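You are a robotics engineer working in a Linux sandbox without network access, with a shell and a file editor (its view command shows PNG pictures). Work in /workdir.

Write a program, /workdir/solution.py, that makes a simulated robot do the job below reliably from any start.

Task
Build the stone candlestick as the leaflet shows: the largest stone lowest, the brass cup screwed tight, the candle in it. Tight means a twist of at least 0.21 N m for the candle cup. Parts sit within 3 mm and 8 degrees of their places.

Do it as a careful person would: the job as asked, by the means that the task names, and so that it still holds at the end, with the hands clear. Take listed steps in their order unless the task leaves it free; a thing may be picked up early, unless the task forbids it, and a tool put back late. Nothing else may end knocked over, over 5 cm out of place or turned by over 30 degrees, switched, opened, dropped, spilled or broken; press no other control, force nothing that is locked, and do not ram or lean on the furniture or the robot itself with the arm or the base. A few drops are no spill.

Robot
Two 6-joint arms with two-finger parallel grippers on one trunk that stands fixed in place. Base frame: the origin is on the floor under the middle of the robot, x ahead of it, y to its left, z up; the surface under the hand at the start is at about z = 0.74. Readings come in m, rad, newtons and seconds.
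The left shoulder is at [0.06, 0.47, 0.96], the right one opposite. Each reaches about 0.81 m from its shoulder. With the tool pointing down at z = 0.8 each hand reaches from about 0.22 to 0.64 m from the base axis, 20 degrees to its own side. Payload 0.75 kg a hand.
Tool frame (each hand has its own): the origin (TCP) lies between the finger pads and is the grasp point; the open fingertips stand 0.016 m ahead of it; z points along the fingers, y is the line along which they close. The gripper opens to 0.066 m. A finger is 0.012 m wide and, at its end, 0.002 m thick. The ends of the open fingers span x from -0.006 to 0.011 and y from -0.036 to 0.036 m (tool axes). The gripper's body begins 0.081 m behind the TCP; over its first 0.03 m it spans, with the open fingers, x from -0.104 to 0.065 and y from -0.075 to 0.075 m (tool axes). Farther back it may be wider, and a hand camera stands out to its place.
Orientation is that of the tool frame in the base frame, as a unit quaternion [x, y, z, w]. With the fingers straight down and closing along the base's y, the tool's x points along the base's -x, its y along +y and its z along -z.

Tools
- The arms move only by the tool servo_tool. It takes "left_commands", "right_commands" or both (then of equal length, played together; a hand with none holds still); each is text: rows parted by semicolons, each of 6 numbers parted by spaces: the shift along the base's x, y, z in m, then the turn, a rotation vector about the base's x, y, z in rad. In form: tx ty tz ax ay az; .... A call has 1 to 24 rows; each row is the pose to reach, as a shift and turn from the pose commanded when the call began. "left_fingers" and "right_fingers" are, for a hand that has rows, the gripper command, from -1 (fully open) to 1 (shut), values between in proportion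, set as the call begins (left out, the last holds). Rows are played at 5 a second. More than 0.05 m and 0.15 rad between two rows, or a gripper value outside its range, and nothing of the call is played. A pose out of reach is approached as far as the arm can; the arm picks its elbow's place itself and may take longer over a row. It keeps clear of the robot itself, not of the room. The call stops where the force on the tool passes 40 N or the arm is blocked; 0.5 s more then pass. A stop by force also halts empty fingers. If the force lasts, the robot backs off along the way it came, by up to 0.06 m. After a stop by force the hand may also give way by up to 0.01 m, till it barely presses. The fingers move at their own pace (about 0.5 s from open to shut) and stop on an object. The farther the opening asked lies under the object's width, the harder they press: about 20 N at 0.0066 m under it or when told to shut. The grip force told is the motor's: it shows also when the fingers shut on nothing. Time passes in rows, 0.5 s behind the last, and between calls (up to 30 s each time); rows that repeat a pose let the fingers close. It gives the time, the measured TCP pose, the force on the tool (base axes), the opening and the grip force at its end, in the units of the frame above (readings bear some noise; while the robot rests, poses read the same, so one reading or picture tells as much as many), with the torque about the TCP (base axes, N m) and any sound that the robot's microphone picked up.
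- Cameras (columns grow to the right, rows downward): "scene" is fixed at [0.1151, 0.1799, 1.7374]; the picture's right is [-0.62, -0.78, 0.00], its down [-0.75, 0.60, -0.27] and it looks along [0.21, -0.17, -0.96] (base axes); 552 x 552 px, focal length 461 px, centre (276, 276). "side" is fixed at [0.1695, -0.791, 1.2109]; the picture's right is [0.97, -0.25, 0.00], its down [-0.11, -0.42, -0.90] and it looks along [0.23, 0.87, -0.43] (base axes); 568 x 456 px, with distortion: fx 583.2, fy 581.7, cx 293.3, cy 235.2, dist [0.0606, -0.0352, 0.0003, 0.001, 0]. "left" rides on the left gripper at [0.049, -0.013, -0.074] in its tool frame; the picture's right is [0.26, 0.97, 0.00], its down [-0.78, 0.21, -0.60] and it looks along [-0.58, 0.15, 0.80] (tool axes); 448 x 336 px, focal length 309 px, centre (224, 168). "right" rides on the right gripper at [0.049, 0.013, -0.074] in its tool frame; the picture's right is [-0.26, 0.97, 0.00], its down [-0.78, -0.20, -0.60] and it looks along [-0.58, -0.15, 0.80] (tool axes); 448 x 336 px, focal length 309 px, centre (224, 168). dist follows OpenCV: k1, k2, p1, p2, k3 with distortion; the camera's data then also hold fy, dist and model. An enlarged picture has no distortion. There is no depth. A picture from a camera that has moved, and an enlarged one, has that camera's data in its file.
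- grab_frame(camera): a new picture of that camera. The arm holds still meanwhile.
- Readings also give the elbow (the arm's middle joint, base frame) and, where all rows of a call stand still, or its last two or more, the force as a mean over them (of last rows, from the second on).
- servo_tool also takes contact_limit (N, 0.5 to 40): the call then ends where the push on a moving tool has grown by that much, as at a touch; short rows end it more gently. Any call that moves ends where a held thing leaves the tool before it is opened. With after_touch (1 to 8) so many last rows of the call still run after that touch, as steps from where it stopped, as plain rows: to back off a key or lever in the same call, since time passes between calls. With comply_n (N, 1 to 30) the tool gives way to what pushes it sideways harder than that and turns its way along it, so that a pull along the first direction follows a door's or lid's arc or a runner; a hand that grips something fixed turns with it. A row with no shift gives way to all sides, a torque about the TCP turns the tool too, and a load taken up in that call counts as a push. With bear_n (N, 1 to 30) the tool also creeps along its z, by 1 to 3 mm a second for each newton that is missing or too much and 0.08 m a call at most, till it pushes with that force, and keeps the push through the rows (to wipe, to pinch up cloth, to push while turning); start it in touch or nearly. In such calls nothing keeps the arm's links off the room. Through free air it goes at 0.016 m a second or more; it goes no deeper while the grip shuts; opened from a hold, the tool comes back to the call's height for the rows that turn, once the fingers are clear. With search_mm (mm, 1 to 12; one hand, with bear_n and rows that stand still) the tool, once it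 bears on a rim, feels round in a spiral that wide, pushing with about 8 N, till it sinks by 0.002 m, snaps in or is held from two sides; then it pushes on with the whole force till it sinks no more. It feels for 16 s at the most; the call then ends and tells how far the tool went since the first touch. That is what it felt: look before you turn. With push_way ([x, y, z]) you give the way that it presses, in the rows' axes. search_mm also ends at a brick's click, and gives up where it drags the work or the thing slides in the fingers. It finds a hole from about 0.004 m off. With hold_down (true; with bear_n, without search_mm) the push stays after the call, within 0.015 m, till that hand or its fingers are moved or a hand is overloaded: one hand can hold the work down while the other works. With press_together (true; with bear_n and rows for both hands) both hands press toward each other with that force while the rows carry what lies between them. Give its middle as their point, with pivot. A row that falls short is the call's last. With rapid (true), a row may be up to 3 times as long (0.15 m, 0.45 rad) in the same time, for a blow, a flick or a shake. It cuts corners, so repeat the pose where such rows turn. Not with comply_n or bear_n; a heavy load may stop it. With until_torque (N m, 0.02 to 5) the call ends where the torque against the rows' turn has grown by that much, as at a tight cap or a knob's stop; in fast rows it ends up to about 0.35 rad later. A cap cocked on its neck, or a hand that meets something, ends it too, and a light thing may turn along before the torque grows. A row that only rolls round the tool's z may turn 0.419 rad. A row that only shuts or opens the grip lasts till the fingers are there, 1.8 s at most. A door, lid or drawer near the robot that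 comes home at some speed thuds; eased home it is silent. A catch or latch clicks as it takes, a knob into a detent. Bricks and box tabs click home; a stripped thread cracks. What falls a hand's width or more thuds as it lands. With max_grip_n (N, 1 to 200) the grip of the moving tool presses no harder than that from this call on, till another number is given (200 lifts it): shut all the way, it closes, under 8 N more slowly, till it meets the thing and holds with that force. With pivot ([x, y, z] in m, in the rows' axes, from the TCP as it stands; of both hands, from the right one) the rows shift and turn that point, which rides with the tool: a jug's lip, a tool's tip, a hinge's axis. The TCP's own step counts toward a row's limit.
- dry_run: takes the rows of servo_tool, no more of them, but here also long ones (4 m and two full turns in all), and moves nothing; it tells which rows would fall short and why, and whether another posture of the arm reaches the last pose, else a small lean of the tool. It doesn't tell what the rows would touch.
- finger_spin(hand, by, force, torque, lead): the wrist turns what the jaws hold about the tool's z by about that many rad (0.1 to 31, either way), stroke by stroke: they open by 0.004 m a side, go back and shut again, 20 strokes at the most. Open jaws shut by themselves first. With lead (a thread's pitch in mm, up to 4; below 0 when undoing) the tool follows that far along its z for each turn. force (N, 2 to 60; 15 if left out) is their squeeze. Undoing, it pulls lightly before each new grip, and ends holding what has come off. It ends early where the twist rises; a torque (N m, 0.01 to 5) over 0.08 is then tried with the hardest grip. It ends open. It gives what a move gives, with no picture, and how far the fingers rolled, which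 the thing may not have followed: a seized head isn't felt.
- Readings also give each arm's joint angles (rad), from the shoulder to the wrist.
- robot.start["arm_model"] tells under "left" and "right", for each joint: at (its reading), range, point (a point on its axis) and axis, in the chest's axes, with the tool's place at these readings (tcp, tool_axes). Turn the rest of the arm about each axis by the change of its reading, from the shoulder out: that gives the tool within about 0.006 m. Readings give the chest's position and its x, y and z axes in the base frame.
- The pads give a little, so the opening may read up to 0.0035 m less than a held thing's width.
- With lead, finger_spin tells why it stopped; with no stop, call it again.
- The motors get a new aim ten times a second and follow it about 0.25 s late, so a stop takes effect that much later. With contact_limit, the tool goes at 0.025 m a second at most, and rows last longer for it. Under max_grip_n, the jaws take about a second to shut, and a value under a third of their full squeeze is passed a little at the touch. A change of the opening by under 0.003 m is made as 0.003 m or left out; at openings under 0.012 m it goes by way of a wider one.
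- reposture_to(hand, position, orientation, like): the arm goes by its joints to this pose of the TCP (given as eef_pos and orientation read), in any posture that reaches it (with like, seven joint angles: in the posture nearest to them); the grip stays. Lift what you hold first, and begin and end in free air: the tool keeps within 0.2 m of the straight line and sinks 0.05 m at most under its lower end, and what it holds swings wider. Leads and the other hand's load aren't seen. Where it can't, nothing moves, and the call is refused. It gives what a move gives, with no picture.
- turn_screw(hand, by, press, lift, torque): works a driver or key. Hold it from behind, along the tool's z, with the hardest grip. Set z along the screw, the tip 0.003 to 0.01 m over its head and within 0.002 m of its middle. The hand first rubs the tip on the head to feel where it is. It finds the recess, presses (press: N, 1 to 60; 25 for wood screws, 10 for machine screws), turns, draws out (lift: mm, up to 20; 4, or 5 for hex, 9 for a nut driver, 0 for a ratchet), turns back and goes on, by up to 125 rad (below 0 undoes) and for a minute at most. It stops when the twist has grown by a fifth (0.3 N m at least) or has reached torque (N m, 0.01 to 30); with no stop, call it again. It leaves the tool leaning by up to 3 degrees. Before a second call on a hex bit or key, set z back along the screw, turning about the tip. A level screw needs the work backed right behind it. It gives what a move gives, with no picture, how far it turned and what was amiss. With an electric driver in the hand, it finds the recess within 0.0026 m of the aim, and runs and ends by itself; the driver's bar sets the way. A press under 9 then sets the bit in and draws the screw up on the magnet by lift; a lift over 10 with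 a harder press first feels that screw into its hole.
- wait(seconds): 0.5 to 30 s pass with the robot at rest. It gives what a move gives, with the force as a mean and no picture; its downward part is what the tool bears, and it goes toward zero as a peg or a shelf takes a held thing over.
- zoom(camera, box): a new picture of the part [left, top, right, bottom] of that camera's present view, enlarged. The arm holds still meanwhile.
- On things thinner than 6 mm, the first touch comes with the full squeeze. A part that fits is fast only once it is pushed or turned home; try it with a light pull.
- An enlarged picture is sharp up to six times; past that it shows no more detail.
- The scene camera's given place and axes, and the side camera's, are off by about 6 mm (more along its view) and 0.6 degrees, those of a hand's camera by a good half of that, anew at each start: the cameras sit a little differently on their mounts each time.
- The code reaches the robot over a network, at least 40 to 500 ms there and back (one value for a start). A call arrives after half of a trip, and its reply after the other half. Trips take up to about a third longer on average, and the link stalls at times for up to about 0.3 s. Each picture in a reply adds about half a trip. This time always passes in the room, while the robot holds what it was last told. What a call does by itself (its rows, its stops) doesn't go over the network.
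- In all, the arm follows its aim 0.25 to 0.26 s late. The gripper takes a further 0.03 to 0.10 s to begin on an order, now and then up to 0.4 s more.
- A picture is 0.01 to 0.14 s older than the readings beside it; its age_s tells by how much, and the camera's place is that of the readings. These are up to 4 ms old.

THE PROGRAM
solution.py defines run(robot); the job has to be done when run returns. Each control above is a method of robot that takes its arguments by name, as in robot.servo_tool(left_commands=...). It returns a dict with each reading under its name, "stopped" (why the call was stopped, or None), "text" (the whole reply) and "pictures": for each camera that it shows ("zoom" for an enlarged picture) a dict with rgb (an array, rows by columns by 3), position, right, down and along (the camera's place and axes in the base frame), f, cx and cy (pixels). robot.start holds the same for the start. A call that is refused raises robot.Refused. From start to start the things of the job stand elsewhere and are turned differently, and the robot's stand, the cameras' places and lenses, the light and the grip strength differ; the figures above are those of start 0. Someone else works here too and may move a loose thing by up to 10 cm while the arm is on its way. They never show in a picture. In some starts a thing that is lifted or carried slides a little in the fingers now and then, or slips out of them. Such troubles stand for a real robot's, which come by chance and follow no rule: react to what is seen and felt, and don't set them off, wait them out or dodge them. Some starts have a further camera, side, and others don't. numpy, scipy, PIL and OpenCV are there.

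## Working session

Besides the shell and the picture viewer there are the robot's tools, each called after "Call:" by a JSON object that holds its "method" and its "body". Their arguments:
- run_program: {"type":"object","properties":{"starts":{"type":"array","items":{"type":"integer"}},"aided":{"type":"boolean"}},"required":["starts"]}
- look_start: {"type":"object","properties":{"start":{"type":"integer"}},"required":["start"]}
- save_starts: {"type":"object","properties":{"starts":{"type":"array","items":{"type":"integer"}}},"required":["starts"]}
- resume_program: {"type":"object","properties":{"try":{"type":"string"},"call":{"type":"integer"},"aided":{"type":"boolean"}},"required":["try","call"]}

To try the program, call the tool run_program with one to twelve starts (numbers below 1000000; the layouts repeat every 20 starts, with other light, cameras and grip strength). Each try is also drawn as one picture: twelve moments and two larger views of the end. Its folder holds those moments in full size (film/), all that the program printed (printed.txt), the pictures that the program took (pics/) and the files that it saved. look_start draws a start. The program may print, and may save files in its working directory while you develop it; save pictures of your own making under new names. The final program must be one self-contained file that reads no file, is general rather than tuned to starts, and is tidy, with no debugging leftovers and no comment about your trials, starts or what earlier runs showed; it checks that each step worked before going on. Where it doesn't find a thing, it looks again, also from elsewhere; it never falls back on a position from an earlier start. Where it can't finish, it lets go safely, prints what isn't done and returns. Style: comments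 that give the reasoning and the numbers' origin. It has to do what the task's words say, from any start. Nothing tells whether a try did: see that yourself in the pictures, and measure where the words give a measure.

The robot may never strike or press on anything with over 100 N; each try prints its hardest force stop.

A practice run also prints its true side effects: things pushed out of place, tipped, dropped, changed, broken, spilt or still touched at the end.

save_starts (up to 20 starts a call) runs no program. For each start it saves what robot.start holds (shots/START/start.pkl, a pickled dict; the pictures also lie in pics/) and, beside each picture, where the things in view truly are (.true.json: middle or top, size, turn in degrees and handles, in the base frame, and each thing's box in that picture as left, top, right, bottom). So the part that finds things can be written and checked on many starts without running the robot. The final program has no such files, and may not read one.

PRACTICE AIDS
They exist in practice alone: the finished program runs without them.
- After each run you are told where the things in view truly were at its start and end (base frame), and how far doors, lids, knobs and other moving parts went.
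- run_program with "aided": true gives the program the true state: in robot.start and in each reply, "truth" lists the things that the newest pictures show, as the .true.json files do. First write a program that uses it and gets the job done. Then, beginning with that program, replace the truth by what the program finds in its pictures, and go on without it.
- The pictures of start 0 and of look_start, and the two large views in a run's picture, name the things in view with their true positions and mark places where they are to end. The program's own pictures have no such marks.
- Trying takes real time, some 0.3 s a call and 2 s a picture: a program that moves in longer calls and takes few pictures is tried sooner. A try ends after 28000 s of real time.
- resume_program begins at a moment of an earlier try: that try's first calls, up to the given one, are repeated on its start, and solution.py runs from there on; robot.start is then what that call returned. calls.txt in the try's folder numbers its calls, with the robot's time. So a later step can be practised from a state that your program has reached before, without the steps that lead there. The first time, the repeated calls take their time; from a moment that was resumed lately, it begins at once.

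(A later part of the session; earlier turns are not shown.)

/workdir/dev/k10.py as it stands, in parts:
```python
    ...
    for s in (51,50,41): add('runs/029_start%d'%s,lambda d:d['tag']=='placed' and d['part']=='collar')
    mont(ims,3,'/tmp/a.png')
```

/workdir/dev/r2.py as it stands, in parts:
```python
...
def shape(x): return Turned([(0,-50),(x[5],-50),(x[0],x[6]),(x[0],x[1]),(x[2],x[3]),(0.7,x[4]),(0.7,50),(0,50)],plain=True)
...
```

```bash
cd /workdir && cp solution.py /tmp/solution_031.py && rm -rf /tmp/src_031 && cp -r src /tmp/src_031; ls runs/031_start104 runs/031_start104/film; wc -l runs/031_start1{04,07,11}/calls.txt; cat src/d_arm.py
```

```text
runs/031_start104:
calls.txt
film
film.png
pics
printed.txt
solution.py

runs/031_start104/film:
00_0s.png
01_45s.png
02_89s.png
03_123s.png
04_176s.png
05_247s.png
06_353s.png
07_491s.png
08_680s.png
09_794s.png
10_935s.png
11_1065s.png
  635 runs/031_start104/calls.txt
  610 runs/031_start107/calls.txt
  662 runs/031_start111/calls.txt
 1907 total


# ------------------------------------------------------------------------------------------------- the arms

class Chain:
    """An arm's geometry.  Its six angles are: the heading of the arm's plane, the upper arm's lean from the
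    vertical, the elbow's bend, and the wrist's roll, pitch and second roll."""

    def __init__(self, model, chest):
        points = np.array(model["point"])
        self.shoulder = points[1] + chest
        self.upper, self.fore = norm(points[3] - points[1]), norm(points[5] - points[3])
        self.hand = norm(model["tcp"] - points[5])

    def pose(self, angles):
        plane = turn(z=angles[0])
        forearm = plane @ turn(y=angles[1] + angles[2])
        axes = forearm @ turn(z=angles[3]) @ turn(y=angles[4]) @ turn(z=angles[5])
        elbow = self.shoulder + plane @ turn(y=angles[1])[:, 2] * self.upper
        return frame(elbow + forearm[:, 2] * self.fore + axes[:, 2] * self.hand, axes)

    def angles(self, pose):
        """The angles for a pose, elbow up and wrist bent down; out of reach the elbow comes out straight."""
        wrist = pose[:3, 3] - pose[:3, 2] * self.hand - self.shoulder
        cosine = (wrist @ wrist - self.upper ** 2 - self.fore ** 2) / (2 * self.upper * self.fore)
        bend = np.arccos(np.clip(cosine, -1, 1))
        bearing = np.arctan2(wrist[1], wrist[0])
        leaning = (np.arctan2(np.hypot(*wrist[:2]), wrist[2])
                   - np.arctan2(self.fore * np.sin(bend), self.upper + self.fore * np.cos(bend)))
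        rest = (turn(z=bearing) @ turn(y=leaning + bend)).T @ pose[:3, :3]
        return np.array([bearing, leaning, bend, np.arctan2(rest[1, 2], rest[0, 2]),
                         np.arccos(np.clip(rest[2, 2], -1, 1)), np.arctan2(rest[2, 1], -rest[2, 0])])


class Errors:
    """What lies between an arm's readings and the truth: an offset in each joint, the camera's seat on the hand
    and the arm's seat on the trunk.  The usual sizes follow the task sheet (2 to 6 degrees in all, mostly in the
    wrist; 3 mm and 0.35 degrees for a hand camera)."""
    usual = np.r_[np.radians([1.5, 0.7, 1.0, 3.0, 1.5, 2.0]), [0.003] * 3, [0.006] * 3, 0.02, 0.02, 0.005,
                  [0.003] * 2]

    def __init__(self, chain, mount, values=np.zeros(17)):
        self.chain, self.told_mount, self.values = chain, mount, values
        self.mount = nudged(mount, values[6:12])
        seat = frame(chain.shoulder)
        self.seat = nudged(seat, np.r_[values[12:], 0]) @ inverse(seat)

    def true(self, reading):
        angles = self.chain.angles(reading)
        return self.seat @ self.chain.pose(angles + self.values[:6]) @ inverse(self.chain.pose(angles)) @ reading

    def camera(self, reading):
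        return self.true(reading) @ self.mount

    def reading(self, pose):
        """The reading at which the tool truly has this pose."""
        local = inverse(self.seat) @ pose
        angles = self.chain.angles(local)
        return self.chain.pose(angles - self.values[:6]) @ inverse(self.chain.pose(angles)) @ local

    def fitted(self, fingers, sightings, gauge):
        """The errors that explain how the camera sees its own fingers and a gauge whose pose is known, and how
        badly each sighting of the gauge still fits.  fingers is a Fit in the tool's frame; a sighting is the
        tool's reading, the camera pose that was assumed, and the gauge's Fit in that picture."""
        def weights(fit):       # no fit is trusted beyond 0.2 mm and 0.06 degrees
            return np.linalg.cholesky(np.linalg.inv(fit.spread + np.diag([0.0002] * 3 + [0.001] * 3) ** 2)).T

        terms = [(None, inverse(self.mount) @ fingers.pose, np.eye(4), weights(fingers))]
        terms += [(reading, inverse(camera) @ fit.pose, gauge, weights(fit)) for reading, camera, fit in sightings]

        def misses(scaled):
            errors = Errors(self.chain, self.told_mount, scaled * self.usual)
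            return [weight @ step_between((errors.mount if reading is None else errors.camera(reading)) @ seen, true)
                    for reading, seen, true, weight in terms]

        found = least_squares(lambda x: np.concatenate(misses(x) + [x]), self.values / self.usual).x
        return Errors(self.chain, self.told_mount, found * self.usual), norm(np.array(misses(found)))[1:]


WIDE_OPEN = 0.066
# The hand as boxes in the tool's frame (low corner, high corner), with y counted outward from the middle: the
# palm, the camera, the motor behind, and the wrist.  From the task sheet, and from measuring the hand.
HAND = np.array([[(-0.036, 0, -0.17), (0.020, 0.075, -0.081)], [(0.020, 0, -0.125), (0.072, 0.036, -0.070)],
                 [(-0.105, 0, -0.18), (-0.055, 0.040, -0.105)], [(-0.055, 0, -0.24), (0.035, 0.045, -0.125)]])
# A finger in slices from its tip back, with y counted outward from its pad.
FINGER = np.array([[(-0.0015, 0, 0.011), (0.009, 0.004, 0.0156)], [(-0.006, 0, 0.004), (0.011, 0.007, 0.011)],
                   [(-0.009, 0.001, -0.006), (0.013, 0.012, 0.004)], [(-0.014, 0.002, -0.018), (0.016, 0.017, -0.006)],
                   [(-0.018, 0.003, -0.03), (0.018, 0.022, -0.018)], [(-0.022, 0.004, -0.081), (0.022, 0.042, -0.03)]])


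class Arm:
    """One arm.  Poses are true ones in the scene's frame, unless they are called readings."""

    def __init__(self, robot, side, scene):
        self.robot, self.side, self.scene, self.outward = robot, side, scene, 1 if side == "left" else -1
        self.chain = Chain(robot.start["arm_model"][side], np.array(robot.start["chest position"]))
        self.note(robot.start)
        self.errors = Errors(self.chain, inverse(self.reading) @ camera_pose(robot.start["pictures"][side]))
        self.held = self.grip = None        # the part in the fingers, and its pose in the tool's frame
        self.other = None

    def note(self, reply):
        axes = Rotation.from_quat(reply[self.side + "_orientation"]).as_matrix()
        self.reading, self.gap = frame(reply[self.side + "_eef_pos"], axes), reply[self.side + "_finger_gap"]
        self.joints = reply[self.side + "_joint angles"]

    @property
    def pose(self):
        return self.errors.true(self.reading)

    def bearing(self, point):
        return np.arctan2(*(point - self.chain.shoulder)[1::-1])

    def hide_in(self, view, whole=True):
        """Masks this hand, or only its fingers, in a view."""
        palm = [box(low * [1, 0, 1] - high * [0, 1, 0], high) for low, high in HAND] if whole else []
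        for block in [*Fingers(self.gap).wedges(2.1 if whole else 1.7), *palm]:
            view.hide(carry(self.pose, block), round(view.focal / (300 if whole else 80)) + 1)

    # ---- what the arm can do

    def strain(self, pose):
        """0 for an easy posture, rising to 1 where a joint is at its limit or the elbow all but straight."""
        _, leaning, bend, roll, pitch, spin = self.chain.angles(self.errors.reading(pose))
        return max(0, 1 - min((bend - 0.3) / 0.4, (2.8 - bend) / 0.3, (1.4 - leaning) / 0.1, (2.4 - abs(roll)) / 0.6,
                              (pitch - 0.25) / 0.3, (2.17 - pitch) / 0.15, (2.98 - abs(spin)) / 0.4))

    def in_reach(self, pose):
        """The pose, drawn level toward the shoulder as far as it takes to leave the elbow a little bent."""
        wrist = self.errors.reading(pose) @ [0, 0, -self.chain.hand, 1]
        out = wrist[:3] - self.chain.shoulder
        most = np.sqrt(max((0.975 * (self.chain.upper + self.chain.fore)) ** 2 - out[2] ** 2, 0.01))
        return shifted(pose, np.r_[unit(out[:2]) * min(most - norm(out[:2]), 0), 0])

    def room(self, pose, gap, obstacles, load=None):
        """The least distance from the fingers, the rest of the hand, the forearm and a load (points in the
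        tool's frame) to the obstacles and the ground."""
        boxes = np.vstack([HAND + [[-0.003] * 3, [0.003] * 3], FINGER + [0, gap / 2, 0]])
        local = carry(inverse(pose), obstacles)
        local = local[norm(local - [0, 0, -0.09]) < 0.2]
        folded = np.c_[local[:, 0], np.abs(local[:, 1]), local[:, 2]]
        gaps = [norm(np.maximum(np.maximum(boxes[:, :1] - folded, folded - boxes[:, 1:]), 0)).min(initial=1)]
        corners = boxes[:, box((0, 0, 0), (1, 1, 1)).astype(int), np.arange(3)].reshape(-1, 3)
        corners = np.vstack([corners, corners * [1, -1, 1]])
        if load is not None:
            gaps.append(norm(np.maximum(np.maximum(load.min(0) - local, local - load.max(0)), 0)).min(initial=1))
            corners = np.vstack([corners, load])
        corners = carry(pose, corners)
        gaps.append((corners[:, 2] - self.scene.floor(corners)).min())
        wrist, tall = carry(pose, [0, 0, -self.chain.hand]), obstacles[obstacles[:, 2] > 0.84]
        for back in (0.05, 0.1, 0.15):          # the forearm, 0.04 m in radius, rises from the wrist to the elbow
            gaps.append(norm(tall - wrist - back * unit(self.chain.shoulder - wrist)).min(initial=1) - 0.04)
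        return min(gaps)

    # ---- moving

    def order(self, control, **arguments):
        """Calls a control of the robot.  An idle arm gives a little, too, when the other one moves."""
        try:
            reply = control(**arguments)
        except self.robot.Refused as refusal:
            raise Trouble(f"the robot refused a move: {refusal}") from refusal
        self.note(reply)
        self.other.note(reply)
        if self.held and "left the tool" in (reply["stopped"] or ""):
            raise self.lost()
        if "force" in (reply["stopped"] or ""):
            raise Trouble(f"the {self.side} hand met something on its way")
        return reply

    def servo(self, steps, gap=None, **options):
        options[self.side + "_commands"] = ";".join(" ".join(f"{value:.5f}" for value in row) for row in steps)
        if gap is not None:
            options[self.side + "_fingers"] = float(np.clip(1 - 2 * gap / WIDE_OPEN, -1, 1))
        return self.order(self.robot.servo_tool, **options)

    def relax(self):
        """Commands the present pose outright, and returns it.  Rows only add to the command, so it is not known
        otherwise."""
        aim = self.reading
        self.order(self.robot.reposture_to, hand=self.side, position=aim[:3, 3].tolist(),
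                   orientation=Rotation.from_matrix(aim[:3, :3]).as_quat().tolist(), like=list(self.joints))
        return aim

    def lost(self):
        part, self.held = self.held, None
        return Trouble(f"the {part.name} slipped out of the fingers")

    def fingers(self, gap, **options):
        return self.servo(np.zeros((4, 6)), gap, **options)

    def follow(self, readings, gap=None):
        """Plays a list of readings as rows.  They count from where the arm is, so its lag is carried along."""
        for first in range(0, len(readings), 22):
            origin = readings[first - 1] if first else self.reading
            self.servo([step_between(origin, reading) for reading in readings[first:first + 22]], gap)

    def straight(self, start, end, stride):
        step = step_between(start, end)
        count = int(max(norm(step[:3]) / stride, norm(step[3:]) / (4 * stride))) + 1
        return [self.errors.reading(nudged(start, step * share)) for share in eased(count)]

    def swing(self, start, end, stride):
        """Between two poses by the joints, so that the wrist never winds past its stop."""
        a, b = (self.chain.angles(self.errors.reading(pose)) for pose in (start, end))
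        poses = [self.chain.pose(a + share * (b - a)) for share in np.linspace(0, 1, 13)]
        steps = np.array([step_between(*pair) for pair in zip(poses, poses[1:])])
        count = int(12 * max(norm(steps[:, :3]).max() / stride, norm(steps[:, 3:]).max() / (4 * stride))) + 1
        return [self.chain.pose(a + share * (b - a)) for share in eased(count)]

    def steer(self, target, within=0.002, tries=4, stride=0.015):
        """Goes straight to a pose.  The soft joints leave the tool short of it, so the rest is asked for again."""
        for _ in range(tries):
            self.follow(self.straight(self.pose, target, stride))
            miss = step_between(self.pose, target)
            if norm(miss[:3]) < within and norm(miss[3:]) < 8 * within:
                return True
        return False

    def travel(self, target, within=0.004, gap=None):
        """Up, across at the lowest height that clears everything by 25 mm, and down; the fingers go to a gap."""
        start, obstacles = self.pose, self.scene.obstacles(self.held)
        load = None if self.held is None else carry(self.grip, self.held.skin)
        stride = 0.03 if self.held is None else 0.02
        for height in np.arange(0.82, 1.13, 0.03):
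            ends = [self.in_reach(shifted(pose, UP * max(height - pose[2, 3], 0))) for pose in (start, target)]
            way = [self.errors.true(reading) for reading in self.swing(*ends, 0.03)]
            if all(self.room(pose, max(gap or 0, self.gap), obstacles, load) > 0.025 for pose in ends[:1] + way):
                break
        if ends[0][2, 3] > start[2, 3] + 0.002:
            self.steer(ends[0], 0.008, stride=stride)
        self.follow(self.swing(self.pose, ends[1], stride), gap)
        if not self.steer(target, within, stride=stride) and norm(self.pose[:3, 3] - target[:3, 3]) > 0.02:
            raise Trouble(f"the {self.side} hand did not get where it was sent")

    def stand(self, target):
        """Goes to a place to wait or watch from, unless the hand is about there."""
        if norm(self.pose[:3, 3] - target[:3, 3]) > 0.03:
            self.travel(target, 0.02, None if self.held else WIDE_OPEN)

    def park(self):
        """Out to the side, where the arm hides nothing from the scene camera; with a load, low over the table."""
        place = (0.38, 0.54 * self.outward, 0.93) if self.held else (0.25, 0.62 * self.outward, 1.03)
        self.stand(frame(place, turn(z=0.7 * self.outward * (self.held is None)) @ DOWN))

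    def rates(self):
        """The tool's step for a turn of each joint, as columns."""
        angles = self.chain.angles(self.reading)
        here = self.chain.pose(angles)
        return np.array([step_between(here, self.chain.pose(angles + 1e-5 * each)) / 1e-5 for each in np.eye(6)]).T

    def land(self, target, point, within, tries):
        """Comes down on a pose so that a point in the tool's frame is sideways within so much of its place.
        The joints stick, so small corrections get lost; but their lag repeats to 0.5 mm when a move does.  So
        the same loop, up and slowly down, is made again with the last miss taken off.  Later misses are mostly
        chance, and only a part of them is taken off."""
        angles = self.chain.angles(self.errors.reading(target))
        # Each joint has to turn well beyond its stickiness, which is 0.04 rad in the shoulder and under 0.01 in
        # the others.  Together the turns lift the hand by about 50 mm, and do not lead it aside.
        loop = np.array([0.012, -0.07, -0.045, -0.03, 0.115, 0])
        down = np.array([step_between(self.chain.pose(angles), self.chain.pose(angles + loop * share))
                         for share in (1, 0.85, 0.7, 0.55, 0.42, 0.3, 0.2, 0.14, 0.09, 0.05, 0.02, 0)])
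        offs = []  # dev
        for count in range(tries):
            miss = step_between(self.pose, target)
            if count > 1 and norm(miss[:3]) < 0.003:
                miss = miss / min(count, 3)
            # The way up begins straight, since the fingers may be round a part.
            clear = np.r_[UP * (max(miss[2], 0) + 0.008), 0, 0, 0]
            self.servo([*paced(0 * clear, clear), *paced(clear, miss + down[0]), *(miss + down[1:])])
            off = carry(self.pose, point) - carry(target, point)
            offs.append(mm(off))  # dev
            if norm(off[:2]) < within and -0.002 < off[2] < 0.003:
                trace('   land', *offs)  # dev
                return True
        trace('   land FAILED', *offs)  # dev
        return False

    def settle(self, height):
        """Straight down to a height; the last millimetres in steps that are too short to overshoot much."""
        self.sink(self.pose[2, 3] - height - 0.001, 0.005)
        for _ in range(4):
            rest = self.pose[2, 3] - height
            if rest > 0.001:
                self.servo([np.r_[-UP * min(rest, 0.004) * share, 0, 0, 0] for share in (0.5, 1)])

    def sink(self, depth, stride):
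        """Straight down, without corrections, which would only strain against the rod."""
        self.follow(self.straight(self.pose, shifted(self.pose, -UP * depth), stride))

    def rise(self, height, stride):
        """Straight up after a way down.  The shoulder is first sent ahead by its stickiness; else the wrist would
        start alone and drag the fingers 6 mm aside."""
        self.servo(np.outer((0.5, 1), -0.028 * self.rates()[:, 1]))
        self.sink(-height, stride)

    def wiggle(self, depth, radius=0.002, count=24, period=6):
        """Down by depth while the wrist leads the tool round small circles.  That frees a part that cants."""
        wrist = self.rates()[:, 3:5]
        shares = np.arange(1, count + 1) / count
        radii = radius * np.clip(np.minimum(shares / 0.3, (1 - shares) / 0.12), 0, 1)
        circles = ring(period)[np.arange(count) % period, :2] * radii[:, None]
        self.servo(circles @ np.linalg.pinv(wrist[:2], 0.1).T @ wrist.T - np.outer(shares, np.r_[UP * depth, 0, 0, 0]))

    # ---- seeing

    def look(self, points=None):
        """A picture from the hand's camera, enlarged round these points if any, with the fingers masked."""
        picture = self.robot.start["pictures"][self.side]
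        size, area = np.array(np.shape(picture["rgb"])[1::-1]), None
        if points is not None:
            pixels = View(picture, self.errors.camera(self.reading)).pixels(points)
            half = size / 2 * np.clip(((np.ptp(pixels, axis=0) + 24) / size).max(), 0.25, 1)
            middle = np.clip((pixels.min(0) + pixels.max(0)) / 2, half, size - half)
            area = [*map(float, middle - half), *map(float, middle + half)] if half[0] < 0.45 * size[0] else None
        if area:
            picture = self.robot.zoom(camera=self.side, box=area)["pictures"]["zoom"]
        else:
            picture = self.robot.grab_frame(camera=self.side)["pictures"][self.side]
        # The camera's told place strays from the tool's reading by up to 2 mm, so the reading alone is gone by.
        view = View(picture, self.errors.camera(self.reading))
        view.reading, view.tool = self.reading, self.pose
        self.hide_in(view, whole=False)
        return view


def paced(first, last):
    """Rows that lead from one row to another, by no more than 18 mm and 0.07 rad each."""
    count = int(max(norm((last - first)[:3]) / 0.018, norm((last - first)[3:]) / 0.07)) + 1
    return np.linspace(first, last, count + 1)[1:]


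def eased(count):
    """Shares of a move for its rows: count at full speed, with a slower one at each end."""
    speeds = np.r_[0.45, np.ones(count - 1), 0.55] if count > 1 else np.ones(1)
    return np.cumsum(speeds) / speeds.sum()
```

View /workdir/runs/031_start104/film.png

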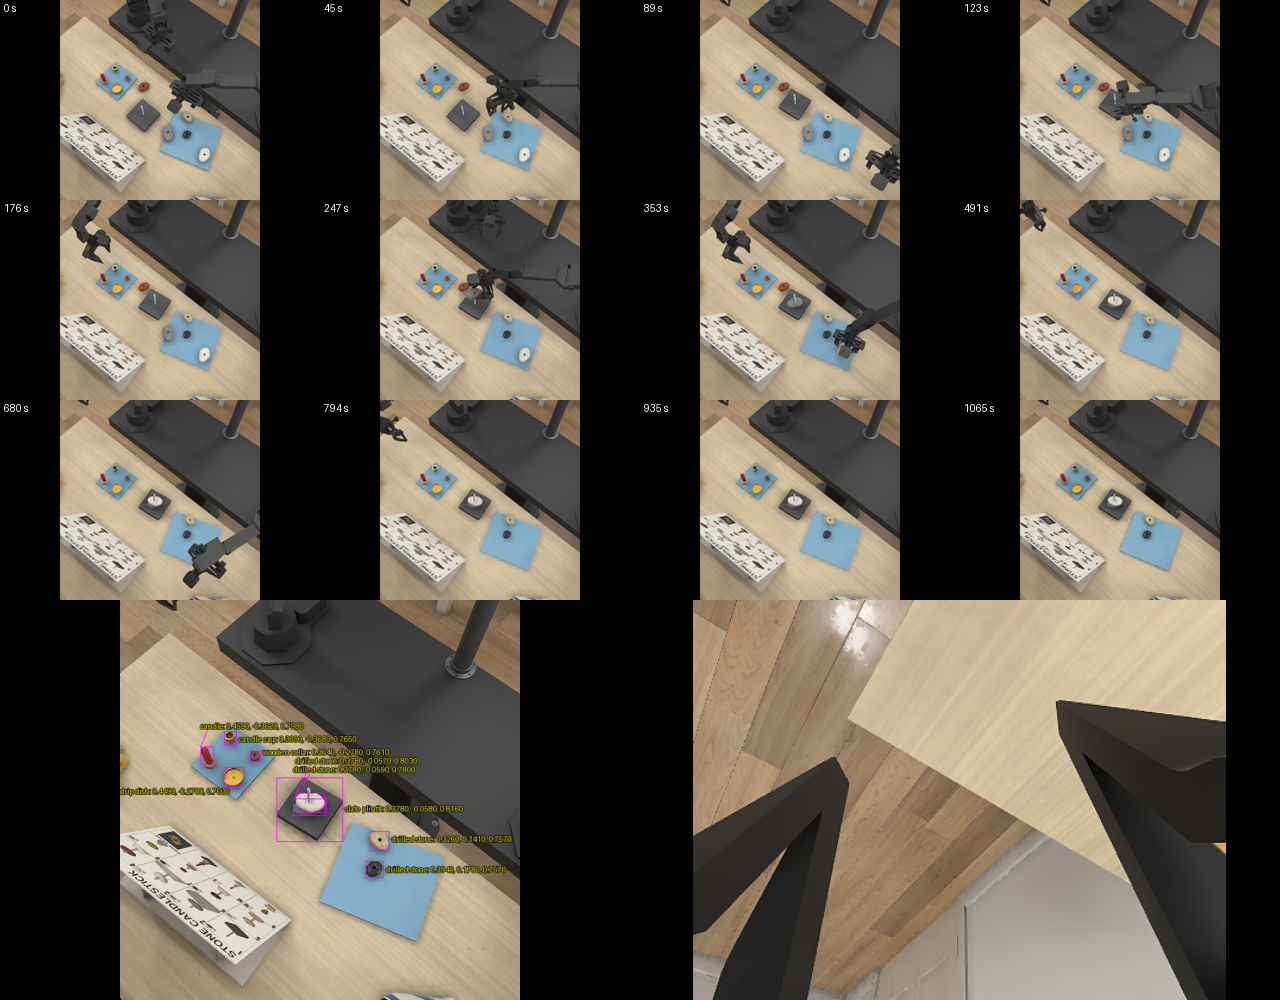

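```bash
cd /workdir && awk '{print substr($0,1,260)}' runs/031_start104/calls.txt | sed -n 1,6p; grep -n "left the tool\|stopped" runs/031_start104/calls.txt | cut -c1-300 | head; ls runs/031_start104/pics | head -5; ls runs/031_start104/pics | wc -l; cat dev/hook.py
```

```text
1 5.0 s servo_tool
2 6.6 s servo_tool
3 7.4 s servo_tool
4 12.4 s servo_tool
5 13.3 s servo_tool
6 14.1 s servo_tool
000_left.json
000_left.png
000_right.json
000_right.png
000_scene.json
382
# ---- dev hooks
import pickle, time, traceback, zlib, base64
np.set_printoptions(precision=2, suppress=True, linewidth=200)
DEV = []; SPY = []
class Spy:
    def __init__(s, robot): s.r = robot; s.start = robot.start; s.Refused = robot.Refused; s.truth = {}; s.n = 0; s.t = 0; s.note(robot.start); SPY.append(s); s.log = open('trace.txt', 'w')
    def note(s, r):
        s.t = r.get('time_s', s.t)
        for t in r.get('truth') or []:
            n = t['name']
            k = {86:'grey stone',75:'white stone',66:'red stone',56:'tan stone',46:'black stone'}.get(round(max(t['size'])*1000), n) if n == 'drilled stone' else {'slate plinth':'plinth','wooden collar':'collar','candle cup':'cup'}.get(n, n)
            s.truth[k] = t
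    def __getattr__(s, k):
        def f(**a):
            r = getattr(s.r, k)(**a); s.note(r); s.n += 1
            if 'time_s' in r and 'left_eef_pos' in r or 'right_eef_pos' in r: s.last = r
            if r.get('stopped'): trace('  [stopped: %s]' % r['stopped'][:150])
            return r
        return f
def trace(*a):
    s = SPY[0]; line = ' '.join(' '.join(str(x).split()) if not isinstance(x, str) else x for x in a).replace('[ ', '[')
    s.log.write('%d %s\n' % (s.n, line)); s.log.flush()
def keep(tag, view, **k):
    ok, png = cv2.imencode('.png', view.rgb); n = k.get('part', 'plinth'); s = SPY[0]
    DEV.append(dict(tag=tag, n=s.n, png=png, pic=dict(f=view.focal, cx=view.centre[0], cy=view.centre[1]), pose=view.pose, open=np.packbits(view.open > 0), tool=getattr(view, 'tool', None), truth=s.truth.get(n), tplinth=s.truth.get('plinth'), plinth=JOB[0].plinth.pose if JOB else None, **k))
    t = s.truth.get(n)
    if t and tag in ('side', 'placed'): trace('      truth', mm(np.array(t['centre']) - [*s.truth['plinth']['centre'][:2], 0]), 'tilt', t.get('tilt'))
def mm(v): return (np.asarray(v) * 1000).round(1)
def st(a, b): d = step_between(a, b); return '%s mm %s deg' % (' '.join(str(mm(d[:3])).split()), ' '.join(str(np.degrees(d[3:]).round(1)).split()))
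JOB = []
RESUME = None
def checkpoint(job):
    s = SPY[0]; sc = job.scene; st0 = {k: v for k, v in s.start.items() if k != 'pictures'}
    st0['pictures'] = {c: {k: (np.zeros_like(v) if k == 'rgb' else v) for k, v in p.items()} for c, p in s.start['pictures'].items()}
    d = dict(n=s.n, start=st0, maps=(sc.boards, sc.ground, sc.clutter), built=job.plinth.shape.built, parts=[(p.pose, p.built) for p in [job.plinth] + job.parts], more=[(p.handled, p.skin, getattr(p.shape, 'waves', None)) for p in job.parts], tight=job.tight,
             arms=[(a.errors.values, a.reading, a.gap, job.gauged.get(a), a.held and a.held.name, a.grip) for a in job.arms])
    open('ck%d.z' % s.n, 'wb').write(zlib.compress(pickle.dumps(d)))
def restore(robot):
    d = pickle.loads(zlib.decompress(base64.b64decode(RESUME))); robot.start = d['start']; robot.n = d['n']; job = Job(robot); sc = job.scene
    sc.boards, sc.ground, sc.clutter = d['maps']; job.plinth.shape.built = d['built']
    for p, (q, b) in zip([job.plinth] + job.parts, d['parts']): p.pose, p.built = q, b
    job.tight = d.get('tight', False)
    for p, (h, sk, w) in zip(job.parts, d.get('more', [])):
        p.handled, p.skin = h, sk
        if w is not None: p.shape.waves = w
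    for a, (v, r, g, at, held, grip) in zip(job.arms, d['arms']):
        a.errors = Errors(a.chain, a.errors.told_mount, v); a.reading, a.gap, a.grip = r, g, grip; a.held = next((p for p in job.parts if p.name == held), None)
        if at is not None: job.gauged[a] = at
    return job
def run(robot):
    robot = Spy(robot); t0 = time.time()
    try:
        job = restore(robot) if RESUME else Job(robot); JOB.append(job); main(job); print('done', robot.n, round(time.time() - t0))
    except Exception: e = traceback.format_exc(); trace(e); print(e.splitlines()[-1])
    pickle.dump(DEV, open('dev.pkl', 'wb'))
def main(job): job.build(); job.withdraw(); print([p.name for p in job.parts if not p.built])
def step_hook(job, arm, twists): pass
```

```bash
cd /workdir && cat src/d0_scene.py
```

```text
# ------------------------------------------------------------------------------------------------- the table
# The front edge of the plate that the arms stand on.
BASE_PLATE = np.array([(0.18, y, z) for y in np.arange(-0.65, 0.65, 0.02) for z in (0.79, 0.82, 0.85)])
WORK_AREA = (GRID[..., 0] < 0.7) & (np.abs(GRID[..., 1]) < 0.62)


class Scene:
    """Where everything is, in the scene camera's frame; the arms are gauged to agree with it."""

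    def __init__(self, robot):
        self.robot, self.whole = robot, robot.start["pictures"]["scene"]
        self.plinth, self.parts = kit()
        self.boards = self.ground = np.zeros(GRID.shape[:2], bool)
        self.clutter, self.random = [BASE_PLATE], np.random.default_rng(0)

    def tiles(self):
        """Three enlarged pictures that cover the work area, at about 1 mm to a pixel."""
        whole, size = View(self.whole, camera_pose(self.whole)), np.array(np.shape(self.whole["rgb"])[1::-1])
        views = []
        for right, left in ((-0.55, -0.1), (-0.22, 0.22), (0.1, 0.58)):
            corners = np.clip(whole.pixels(box((0.21, right, 0.76), (0.66, left, 0.76))), 0, size)
            half = size / 2 * np.clip((np.ptp(corners, axis=0) / size).max(), 0.2, 1)
            middle = np.clip((corners.min(0) + corners.max(0)) / 2, half, size - half)
            picture = self.robot.zoom(camera="scene", box=[*map(float, middle - half), *map(float, middle + half)])
            views.append(View(picture["pictures"]["zoom"], camera_pose(picture["pictures"]["zoom"])))
        return Look(views)

    def shadow(self, part, eye, height):
        """The cells that a part covers when a picture from this eye is laid flat at this height."""
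        points = carry(part.pose, part.skin)
        flat = eye + (points - eye) * ((height - eye[2]) / (points[:, 2:] - eye[2]))
        if part is self.plinth:
            low = part.skin[:, 2] < PLINTH_TOP + 0.001
            return cells_within(np.vstack([flat[low], points[low]])) | cells_within(flat[~low])
        return cells_within(flat)

    def ground_part(self, part, eye):
        """From a metre away a part's distance and tilt are less sure than the height of what it lies on."""
        def seen_at(height):
            return eye + (part.pose[:3, 3] - eye) * (height - eye[2]) / (part.pose[2, 3] - eye[2])

        if lean(part.pose) < 0.5 and not part.handled and isinstance(part.shape, Turned):    # on its peg or in its ring
            part.pose = frame(seen_at(TABLE + part.rest))
            return
        above = part.resting(eye, 0.0)[2, 3]
        place = seen_at(TABLE + PLINTH_TOP + above)
        if self.floor(place) < TABLE + PLINTH_TOP:
            place = seen_at(TABLE + BOARD_HEIGHT / 2 + above)
        part.pose = part.resting(place, self.floor(place))

    def find_plinth(self, look, loose=False):
        """Notes where the plinth stands, and tells whether it was seen."""
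        fit, eye = self.plinth.search(look, WORK_AREA, loose=loose), look.views[0].eye
        if fit:
            sight = fit.pose[:3, 3] - eye
            self.move_plinth(frame(eye + sight * (TABLE - eye[2]) / sight[2], turn(z=heading(fit.pose))))
        return fit is not None

    def survey(self, look, held):
        """Finds the loose parts again, the boards, and whatever else stands on the table."""
        for view in look.views: keep('tile', view)  # dev
        eye, free = look.views[0].eye, WORK_AREA.copy()
        beside, found = ~self.shadow(self.plinth, eye, TABLE + 0.02), []
        for part in self.parts:
            if not part.built and part is not held:
                part.pose, fit = None, part.find(look, free, beside)
                if fit:
                    part.place(fit.pose)
                    found.append(part)
            if part.pose is not None:
                free &= ~self.shadow(part, eye, TABLE + 0.02)
        self.chart(look, eye)
        for part in found:
            self.ground_part(part, eye)

    def move_plinth(self, pose):
        """Gives the plinth a new pose, by the least turn that its four like sides allow; the stack goes along."""
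        if self.plinth.pose is not None:
            pose = squared(pose, self.plinth.pose)
            for part in self.parts:
                if part.pose is not None and norm(part.pose[:2, 3] - self.plinth.pose[:2, 3]) < 0.005:
                    part.pose = pose @ inverse(self.plinth.pose) @ part.pose
        self.plinth.pose = pose

    def chart(self, look, eye):
        """Maps the boards, the bare ground that a part can be put on, and the clutter to keep away from."""
        tone, source = look.flat(TABLE + 0.004)
        parts = np.zeros(GRID.shape[:2], bool)
        for part in [self.plinth] + self.parts:
            if part.pose is not None:
                parts |= grown(self.shadow(part, eye, TABLE + 0.004), 0.006)
        blue = likeness(tone, BOARD_TONE - [0.08, 0, 0], (0.25, 0.07, 0.07)) > 0.2
        self.boards = np.zeros_like(blue)
        for patch in patches(disc_mean(blue, 0.004) > 0.6, 0.008):
            corners = cv2.boxPoints(cv2.minAreaRect(GRID[patch].astype(np.float32)))
            self.boards |= grown(cells_within(corners), CELL)
        wood = disc_mean(likeness(tone, (-0.05, 0, 0), (0.16, 0.035, 0.045)) > 0.1, 0.006) > 0.5
        # Specks are shadows.
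        self.ground = ~np.any(patches(disc_mean(wood | self.boards | parts, 0.006) < 0.5, 0.001), axis=0)
        # Before the table's front edge there is only the floor; what else is no ground stands on the table.
        other = ~self.ground & (source >= 0) & (GRID[..., 0] > 0.3)
        self.clutter = [BASE_PLATE]
        for patch in patches(disc_mean(other, 0.008) > 0.5, 0.001):
            patch = cells_within(GRID[patch])
            rim = GRID[::4, ::4][(patch & grown(~patch, 0.008))[::4, ::4]]
            # In the middle it is the leaflet, 0.27 m high and leaning back; at the sides lie low cloths.
            top, back = (0.27, 0.3) if np.abs(GRID[patch][:, 1]).min() < 0.25 else (0.07, 0.0)
            self.clutter += [np.c_[rim + [back * z, 0], np.full(len(rim), TABLE + z)] for z in np.arange(0, top, 0.02)]

    def footprint(self, part):
        return cells_within(carry(part.pose, part.skin))

    def taken(self, but):
        """The cells under all parts but one."""
        return np.any([self.footprint(part) for part in [self.plinth] + self.parts
                       if part.pose is not None and part is not but], 0)

    def floor(self, points):
        """The height of what a thing at these places would lie on."""
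        heights = BOARD_HEIGHT * self.boards[cell_of(points)]
        if self.plinth.pose is not None:
            local = (points[..., :2] - self.plinth.pose[:2, 3]) @ self.plinth.pose[:2, :2]
            heights = np.where(np.abs(local).max(-1) < PLINTH_HALF, PLINTH_TOP, heights)
        return TABLE + heights

    def obstacles(self, *without):
        return np.vstack(self.clutter + [carry(part.pose, part.skin) for part in [self.plinth] + self.parts
                                         if part.pose is not None and part not in without])


def squared(pose, like):
    """A pose, turned by the quarter turns that bring its heading nearest to another's."""
    return pose @ frame(axes=turn(z=round(wrap(heading(like) - heading(pose)) / (np.pi / 2)) * np.pi / 2))


def patches(mask, area):
    """The connected pieces of a mask that have at least this area."""
    count, labels, stats, _ = cv2.connectedComponentsWithStats(mask.astype(np.uint8))
    return [labels == index for index in range(1, count) if stats[index, cv2.CC_STAT_AREA] * CELL ** 2 > area]
```

```bash
cd /workdir && cat runs/031_start104/pics/000_left.json | head -c 600; echo; awk '$2>400 && $2<500' runs/031_start104/calls.txt | awk '{printf "%s:%s:%s ", $1,$2,substr($4,1,4)}'; echo; ls runs/031_start104/pics/*.png | sed 's/.*\///' | tr '\n' ' ' | cut -c1-2400
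```

```text
{"position": [0.2925, 0.0824, 1.0626], "right": [-0.2558, 0.9666, 0.0132], "down": [0.7818, 0.1988, 0.5911], "along": [0.5688, 0.1616, -0.8065], "f": 308.9, "cx": 224.0, "cy": 168.0, "age_s": 0.051}
226:401.8:serv 227:405.4:serv 228:405.4:grab 229:409.4:serv 230:409.5:grab 231:414.5:serv 232:415.7:serv 233:415.7:grab 234:417.8:serv 235:418.8:serv 236:421.9:serv 237:422.0:zoom 238:423.5:serv 239:426.7:serv 240:427.6:serv 241:431.0:serv 242:431.8:serv 243:431.8:zoom 244:435.1:serv 245:435.8:serv 246:435.9:zoom 247:440.3:serv 248:445.3:serv 249:446.2:serv 250:447.6:serv 251:447.6:grab 252:451.1:serv 253:454.5:serv 254:456.1:serv 255:456.1:grab 256:457.8:serv 257:458.7:serv 258:461.1:serv 259:461.1:grab 260:463.7:serv 261:468.7:serv 262:470.1:serv 263:470.9:serv 264:470.9:grab 265:474.4:serv 266:477.7:serv 267:479.7:serv 268:484.7:serv 269:485.6:serv 270:486.4:serv 271:491.4:serv 272:493.8:serv 273:494.5:serv 274:494.6:zoom 275:494.7:zoom 276:494.8:zoom 
000_left.png 000_right.png 000_scene.png 000_side.png 009_zoom.png 010_zoom.png 011_zoom.png 016_left.png 020_left.png 023_left.png 027_left.png 030_left.png 034_left.png 039_zoom.png 040_zoom.png 041_zoom.png 046_left.png 063_zoom.png 064_zoom.png 065_zoom.png 070_left.png 074_left.png 077_left.png 081_left.png 084_left.png 088_left.png 093_zoom.png 094_zoom.png 095_zoom.png 100_right.png 103_right.png 107_right.png 110_right.png 113_right.png 117_right.png 122_zoom.png 123_zoom.png 124_zoom.png 132_zoom.png 136_zoom.png 142_left.png 145_left.png 150_left.png 157_left.png 160_zoom.png 161_zoom.png 165_zoom.png 166_zoom.png 167_left.png 171_left.png 174_left.png 177_left.png 182_zoom.png 186_zoom.png 190_zoom.png 195_left.png 201_left.png 205_left.png 213_zoom.png 214_zoom.png 215_zoom.png 219_zoom.png 223_zoom.png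 226_zoom.png 230_left.png 237_left.png 241_left.png 248_left.png 251_zoom.png 252_zoom.png 255_zoom.png 256_zoom.png 257_left.png 264_left.png 266_left.png 270_left.png 274_zoom.png 280_zoom.png 283_zoom.png 289_right.png 293_right.png 297_right.png 303_right.png 314_zoom.png 315_zoom.png 316_zoom.png 320_zoom.png 323_right.png 326_right.png 332_left.png 335_left.png 340_right.png 343_right.png 349_left.png 352_left.png 355_zoom.png 356_zoom.png 357_zoom.png 361_zoom.png 364_right.png 367_right.png 374_left.png 377_left.png 383_right.png 386_right.png 392_left.png 395_left.png 398_zoom.png 399_zoom.png 400_zoom.png 404_zoom.png 407_right.png 410_right.png 417_left.png 420_left.png 425_right.png 428_right.png 433_left.png 437_left.png 440_zoom.png 441_zoom.png 442_zoom.png 446_zoom.png 449_right.png 452_right.png 457_left.png 461_left.png 466_right.png 469_right.png 474_left.png 477_left.png 480_zoom.png 481_zoom.png 482_zoom.png 487_zoom.png 490_right.png 493_right.png 499_left.png 502_left.png 508_right.png 512_right.png 517_left.png 520_left.png 523_zoom.png 524_zoom.png 525_zoom.png 529_zoom.png 532_right.png 535_right.png 541_left.png 544_left.png 549_right.png 552_right.png 557_left.png 560_left.png 563_zoom.png 564_zoom.png 565_zoom.png 569_zoom.png 573_right.png 576_right.png 583_left.png 586_left.png 592_right.png 595_right.png 600_left.png 603_left.png 607_zoom.png 608_zoom.png 609_zoom.png 613_zoom.png 616_right.png 619_right.png 625_left.png 628_left.png 634_right.png 638_right.png 643_left.png 646_left.png 649_zoom.png 650_zoom.png 651
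```

```bash
cd /workdir && cat > dev/pics.py <<'E'
import sys,glob,json,cv2,numpy as np
d,a,b=sys.argv[1],int(sys.argv[2]),int(sys.argv[3]); cols=int(sys.argv[4]) if len(sys.argv)>4 else 4
ims=[]
for f in sorted(glob.glob(d+'/pics/*.png')):
    n=int(f.split('/')[-1].split('_')[0])
    if a<=n<=b:
        im=cv2.imread(f); im=cv2.resize(im,(400,int(400*im.shape[0]/im.shape[1]))); c=np.zeros((400,400,3),np.uint8); c[:im.shape[0]]=im[:400]
        try: j=json.load(open(f[:-4]+'.json')); t=str(np.round(j['position'],2))
        except Exception: t=''
        cv2.putText(c,f.split('/')[-1][:-4]+t,(4,14),0,.5,(0,0,255),1); ims.append(c)
while len(ims)%cols: ims.append(np.zeros_like(ims[0]))
cv2.imwrite('/tmp/a.png',np.vstack([np.hstack(ims[i:i+cols]) for i in range(0,len(ims),cols)]))
E
python3 dev/pics.py runs/031_start104 280 316 3
```

```text
(no output)
```

View /tmp/a.png

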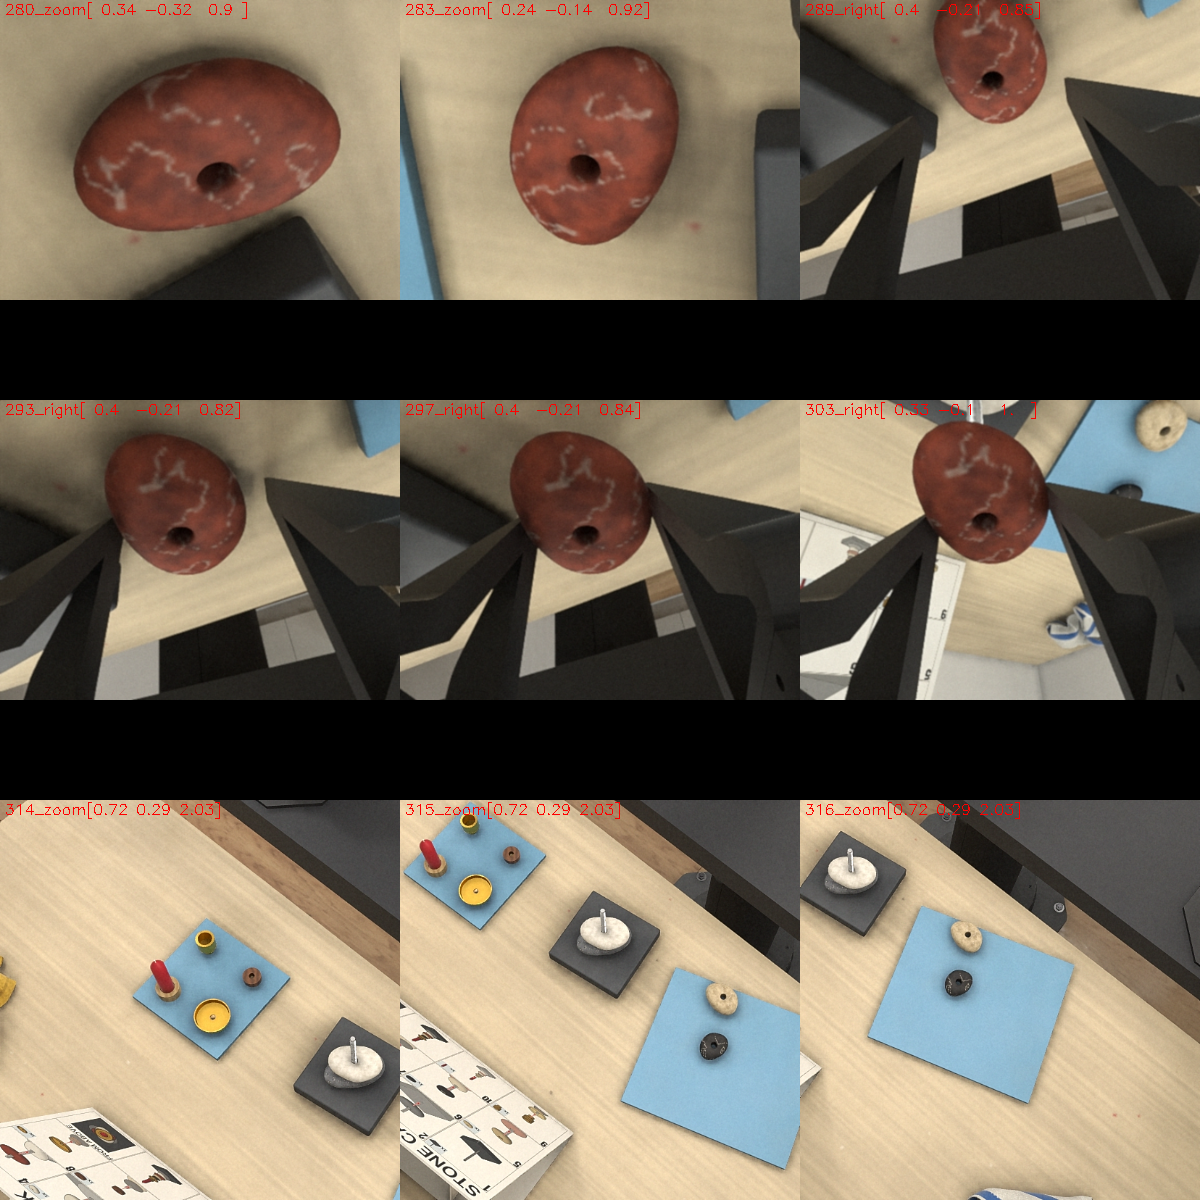

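```bash
cd /workdir && for f in runs/02[5689]_start*/trace.txt; do if grep -q "slipped" $f; then echo "== $f"; grep -B7 "TROUBLE.*slipped" $f | grep -v "watch\|tip\|truth\|near\|examine" | cut -c1-170; fi; done | head -150
```

```text
== runs/025_start0/trace.txt
283  take red stone left cost 3.72 slant 24.0
291    land [-1.2 -1. 2.8] [1.1 -1.3 -1. ] [0.2 1. -1.2]
294   waist in tool [4.6 0.5 16.3]
297   [stopped: stopped in row 9 (left hand): the held thing left the tool; the commanded pose is now the measured one]
297 TROUBLE the red stone slipped out of the fingers
== runs/025_start1/trace.txt
33 gauge left [2.19 1.31 3.76 1.65 1.9 1.93] [0.54 0.27 -0.14 -1.14 0.12 -0.87]
40  take grey stone left cost 1.12 slant 9.0
45    land [2.8 -1.2 2.5] [0.2 -0.2 0.7]
48   waist in tool [5.5 -0.3 5.3]
51 TROUBLE the grey stone slipped out of the fingers
== runs/025_start10/trace.txt
274  take red stone right cost 1.46 slant 9.0
279    land [0.4 1.2 0.6]
281   waist in tool [2.7 -0.8 8.4]
285   in hand 0.52 [2.8 -0.5 11.4] mm [-7.8 6.8 -14. ] deg gap 46.4
286   [stopped: stopped in row 1 (right hand): the held thing left the tool; the commanded pose is now the measured one]
286 TROUBLE the red stone slipped out of the fingers
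== runs/025_start7/trace.txt
215  take white stone left cost 1.53 slant 12.0
222    land [-1.5 1.7 1.5] [0.7 -1.8 0.2] [1.7 0.9 -0.2] [0.2 0.4 0. ]
224   waist in tool [1.9 -0.8 11. ]
228   in hand 0.88 [-0.3 -0.3 -0.4] mm [-0.4 -0. 0.2] deg gap 51.1
231   [stopped: stopped in row 8 (left hand): the held thing left the tool; the commanded pose is now the measured one]
231 TROUBLE the white stone slipped out of the fingers
== runs/026_start35/trace.txt
149    land [2.3 1.2 2.2] [-0.1 -0.1 0.2]
154    land [3.6 -0.7 2.3] [-1.3 0.8 -1.4] [-0.7 0.5 -0.7]
156   waist in tool [5.8 -1. 8.3]
160   in hand 0.89 [0.1 0.2 -0.2] mm [-0.3 -0.1 -0.5] deg gap 54.5
161   [stopped: stopped in row 7 (left hand): the held thing left the tool; the commanded pose is now the measured one]
161 TROUBLE the grey stone slipped out of the fingers 
== runs/026_start37/trace.txt
46    land [1.5 -1.1 0.7] [-0.9 0.7 0.2]
48   waist in tool [0.8 2.1 6. ]
52   in hand 0.96 [-0.1 0.2 -0.6] mm [0.8 0. -0.4] deg gap 45.3
52  put down red stone [434. 154. 758.5] cost 3.7 5
53   [stopped: stopped in row 1 (left hand): the held thing left the tool; the commanded pose is now the measured one]
53 TROUBLE the red stone slipped out of the fingers 
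== runs/026_start39/trace.txt
252  take white stone left cost 6.02 slant 48.0
257    land [2.7 -1.9 0.9] [-0.5 -0.4 -1.8]
260   waist in tool [-5.7 0.2 11.1]
263   [stopped: stopped in row 6 (left hand): the held thing left the tool; the commanded pose is now the measured one]
263 TROUBLE the white stone slipped out of the fingers 
== runs/029_start42/trace.txt
566  take cup right cost 0.23 slant 0.0
571    land [4.7 3.5 10.1] [0.1 -0.2 -0.1]
574   waist in tool [2.5 0.2 3.6]
578   in hand 0.93 [-0.3 0.2 -0.5] mm [-0.3 -0. 0. ] deg gap 27.7
579   [stopped: stopped in row 6 (right hand): the held thing left the tool; the commanded pose is now the measured one]
579 TROUBLE the cup slipped out of the fingers 
== runs/029_start51/trace.txt
216  take red stone left cost 1.26 slant 17.0
222    land [5.4 -3.4 17.7] [-0.9 -0.9 0.1] [0.2 0.1 -0.9]
224   waist in tool [1. -1.7 8.5]
227   [stopped: stopped in row 9 (left hand): the held thing left the tool; the commanded pose is now the measured one]
227 TROUBLE the red stone slipped out of the fingers 
== runs/029_start58/trace.txt
312  take black stone left cost 2.04 slant 17.0
318    land [2.6 -1.2 1.7] [0. 0.3 0.9]
321   waist in tool [3. 0.6 9.5]
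324   [stopped: stopped in row 9 (left hand): the held thing left the tool; the commanded pose is now the measured one]
324 TROUBLE the black stone slipped out of the fingers 
```

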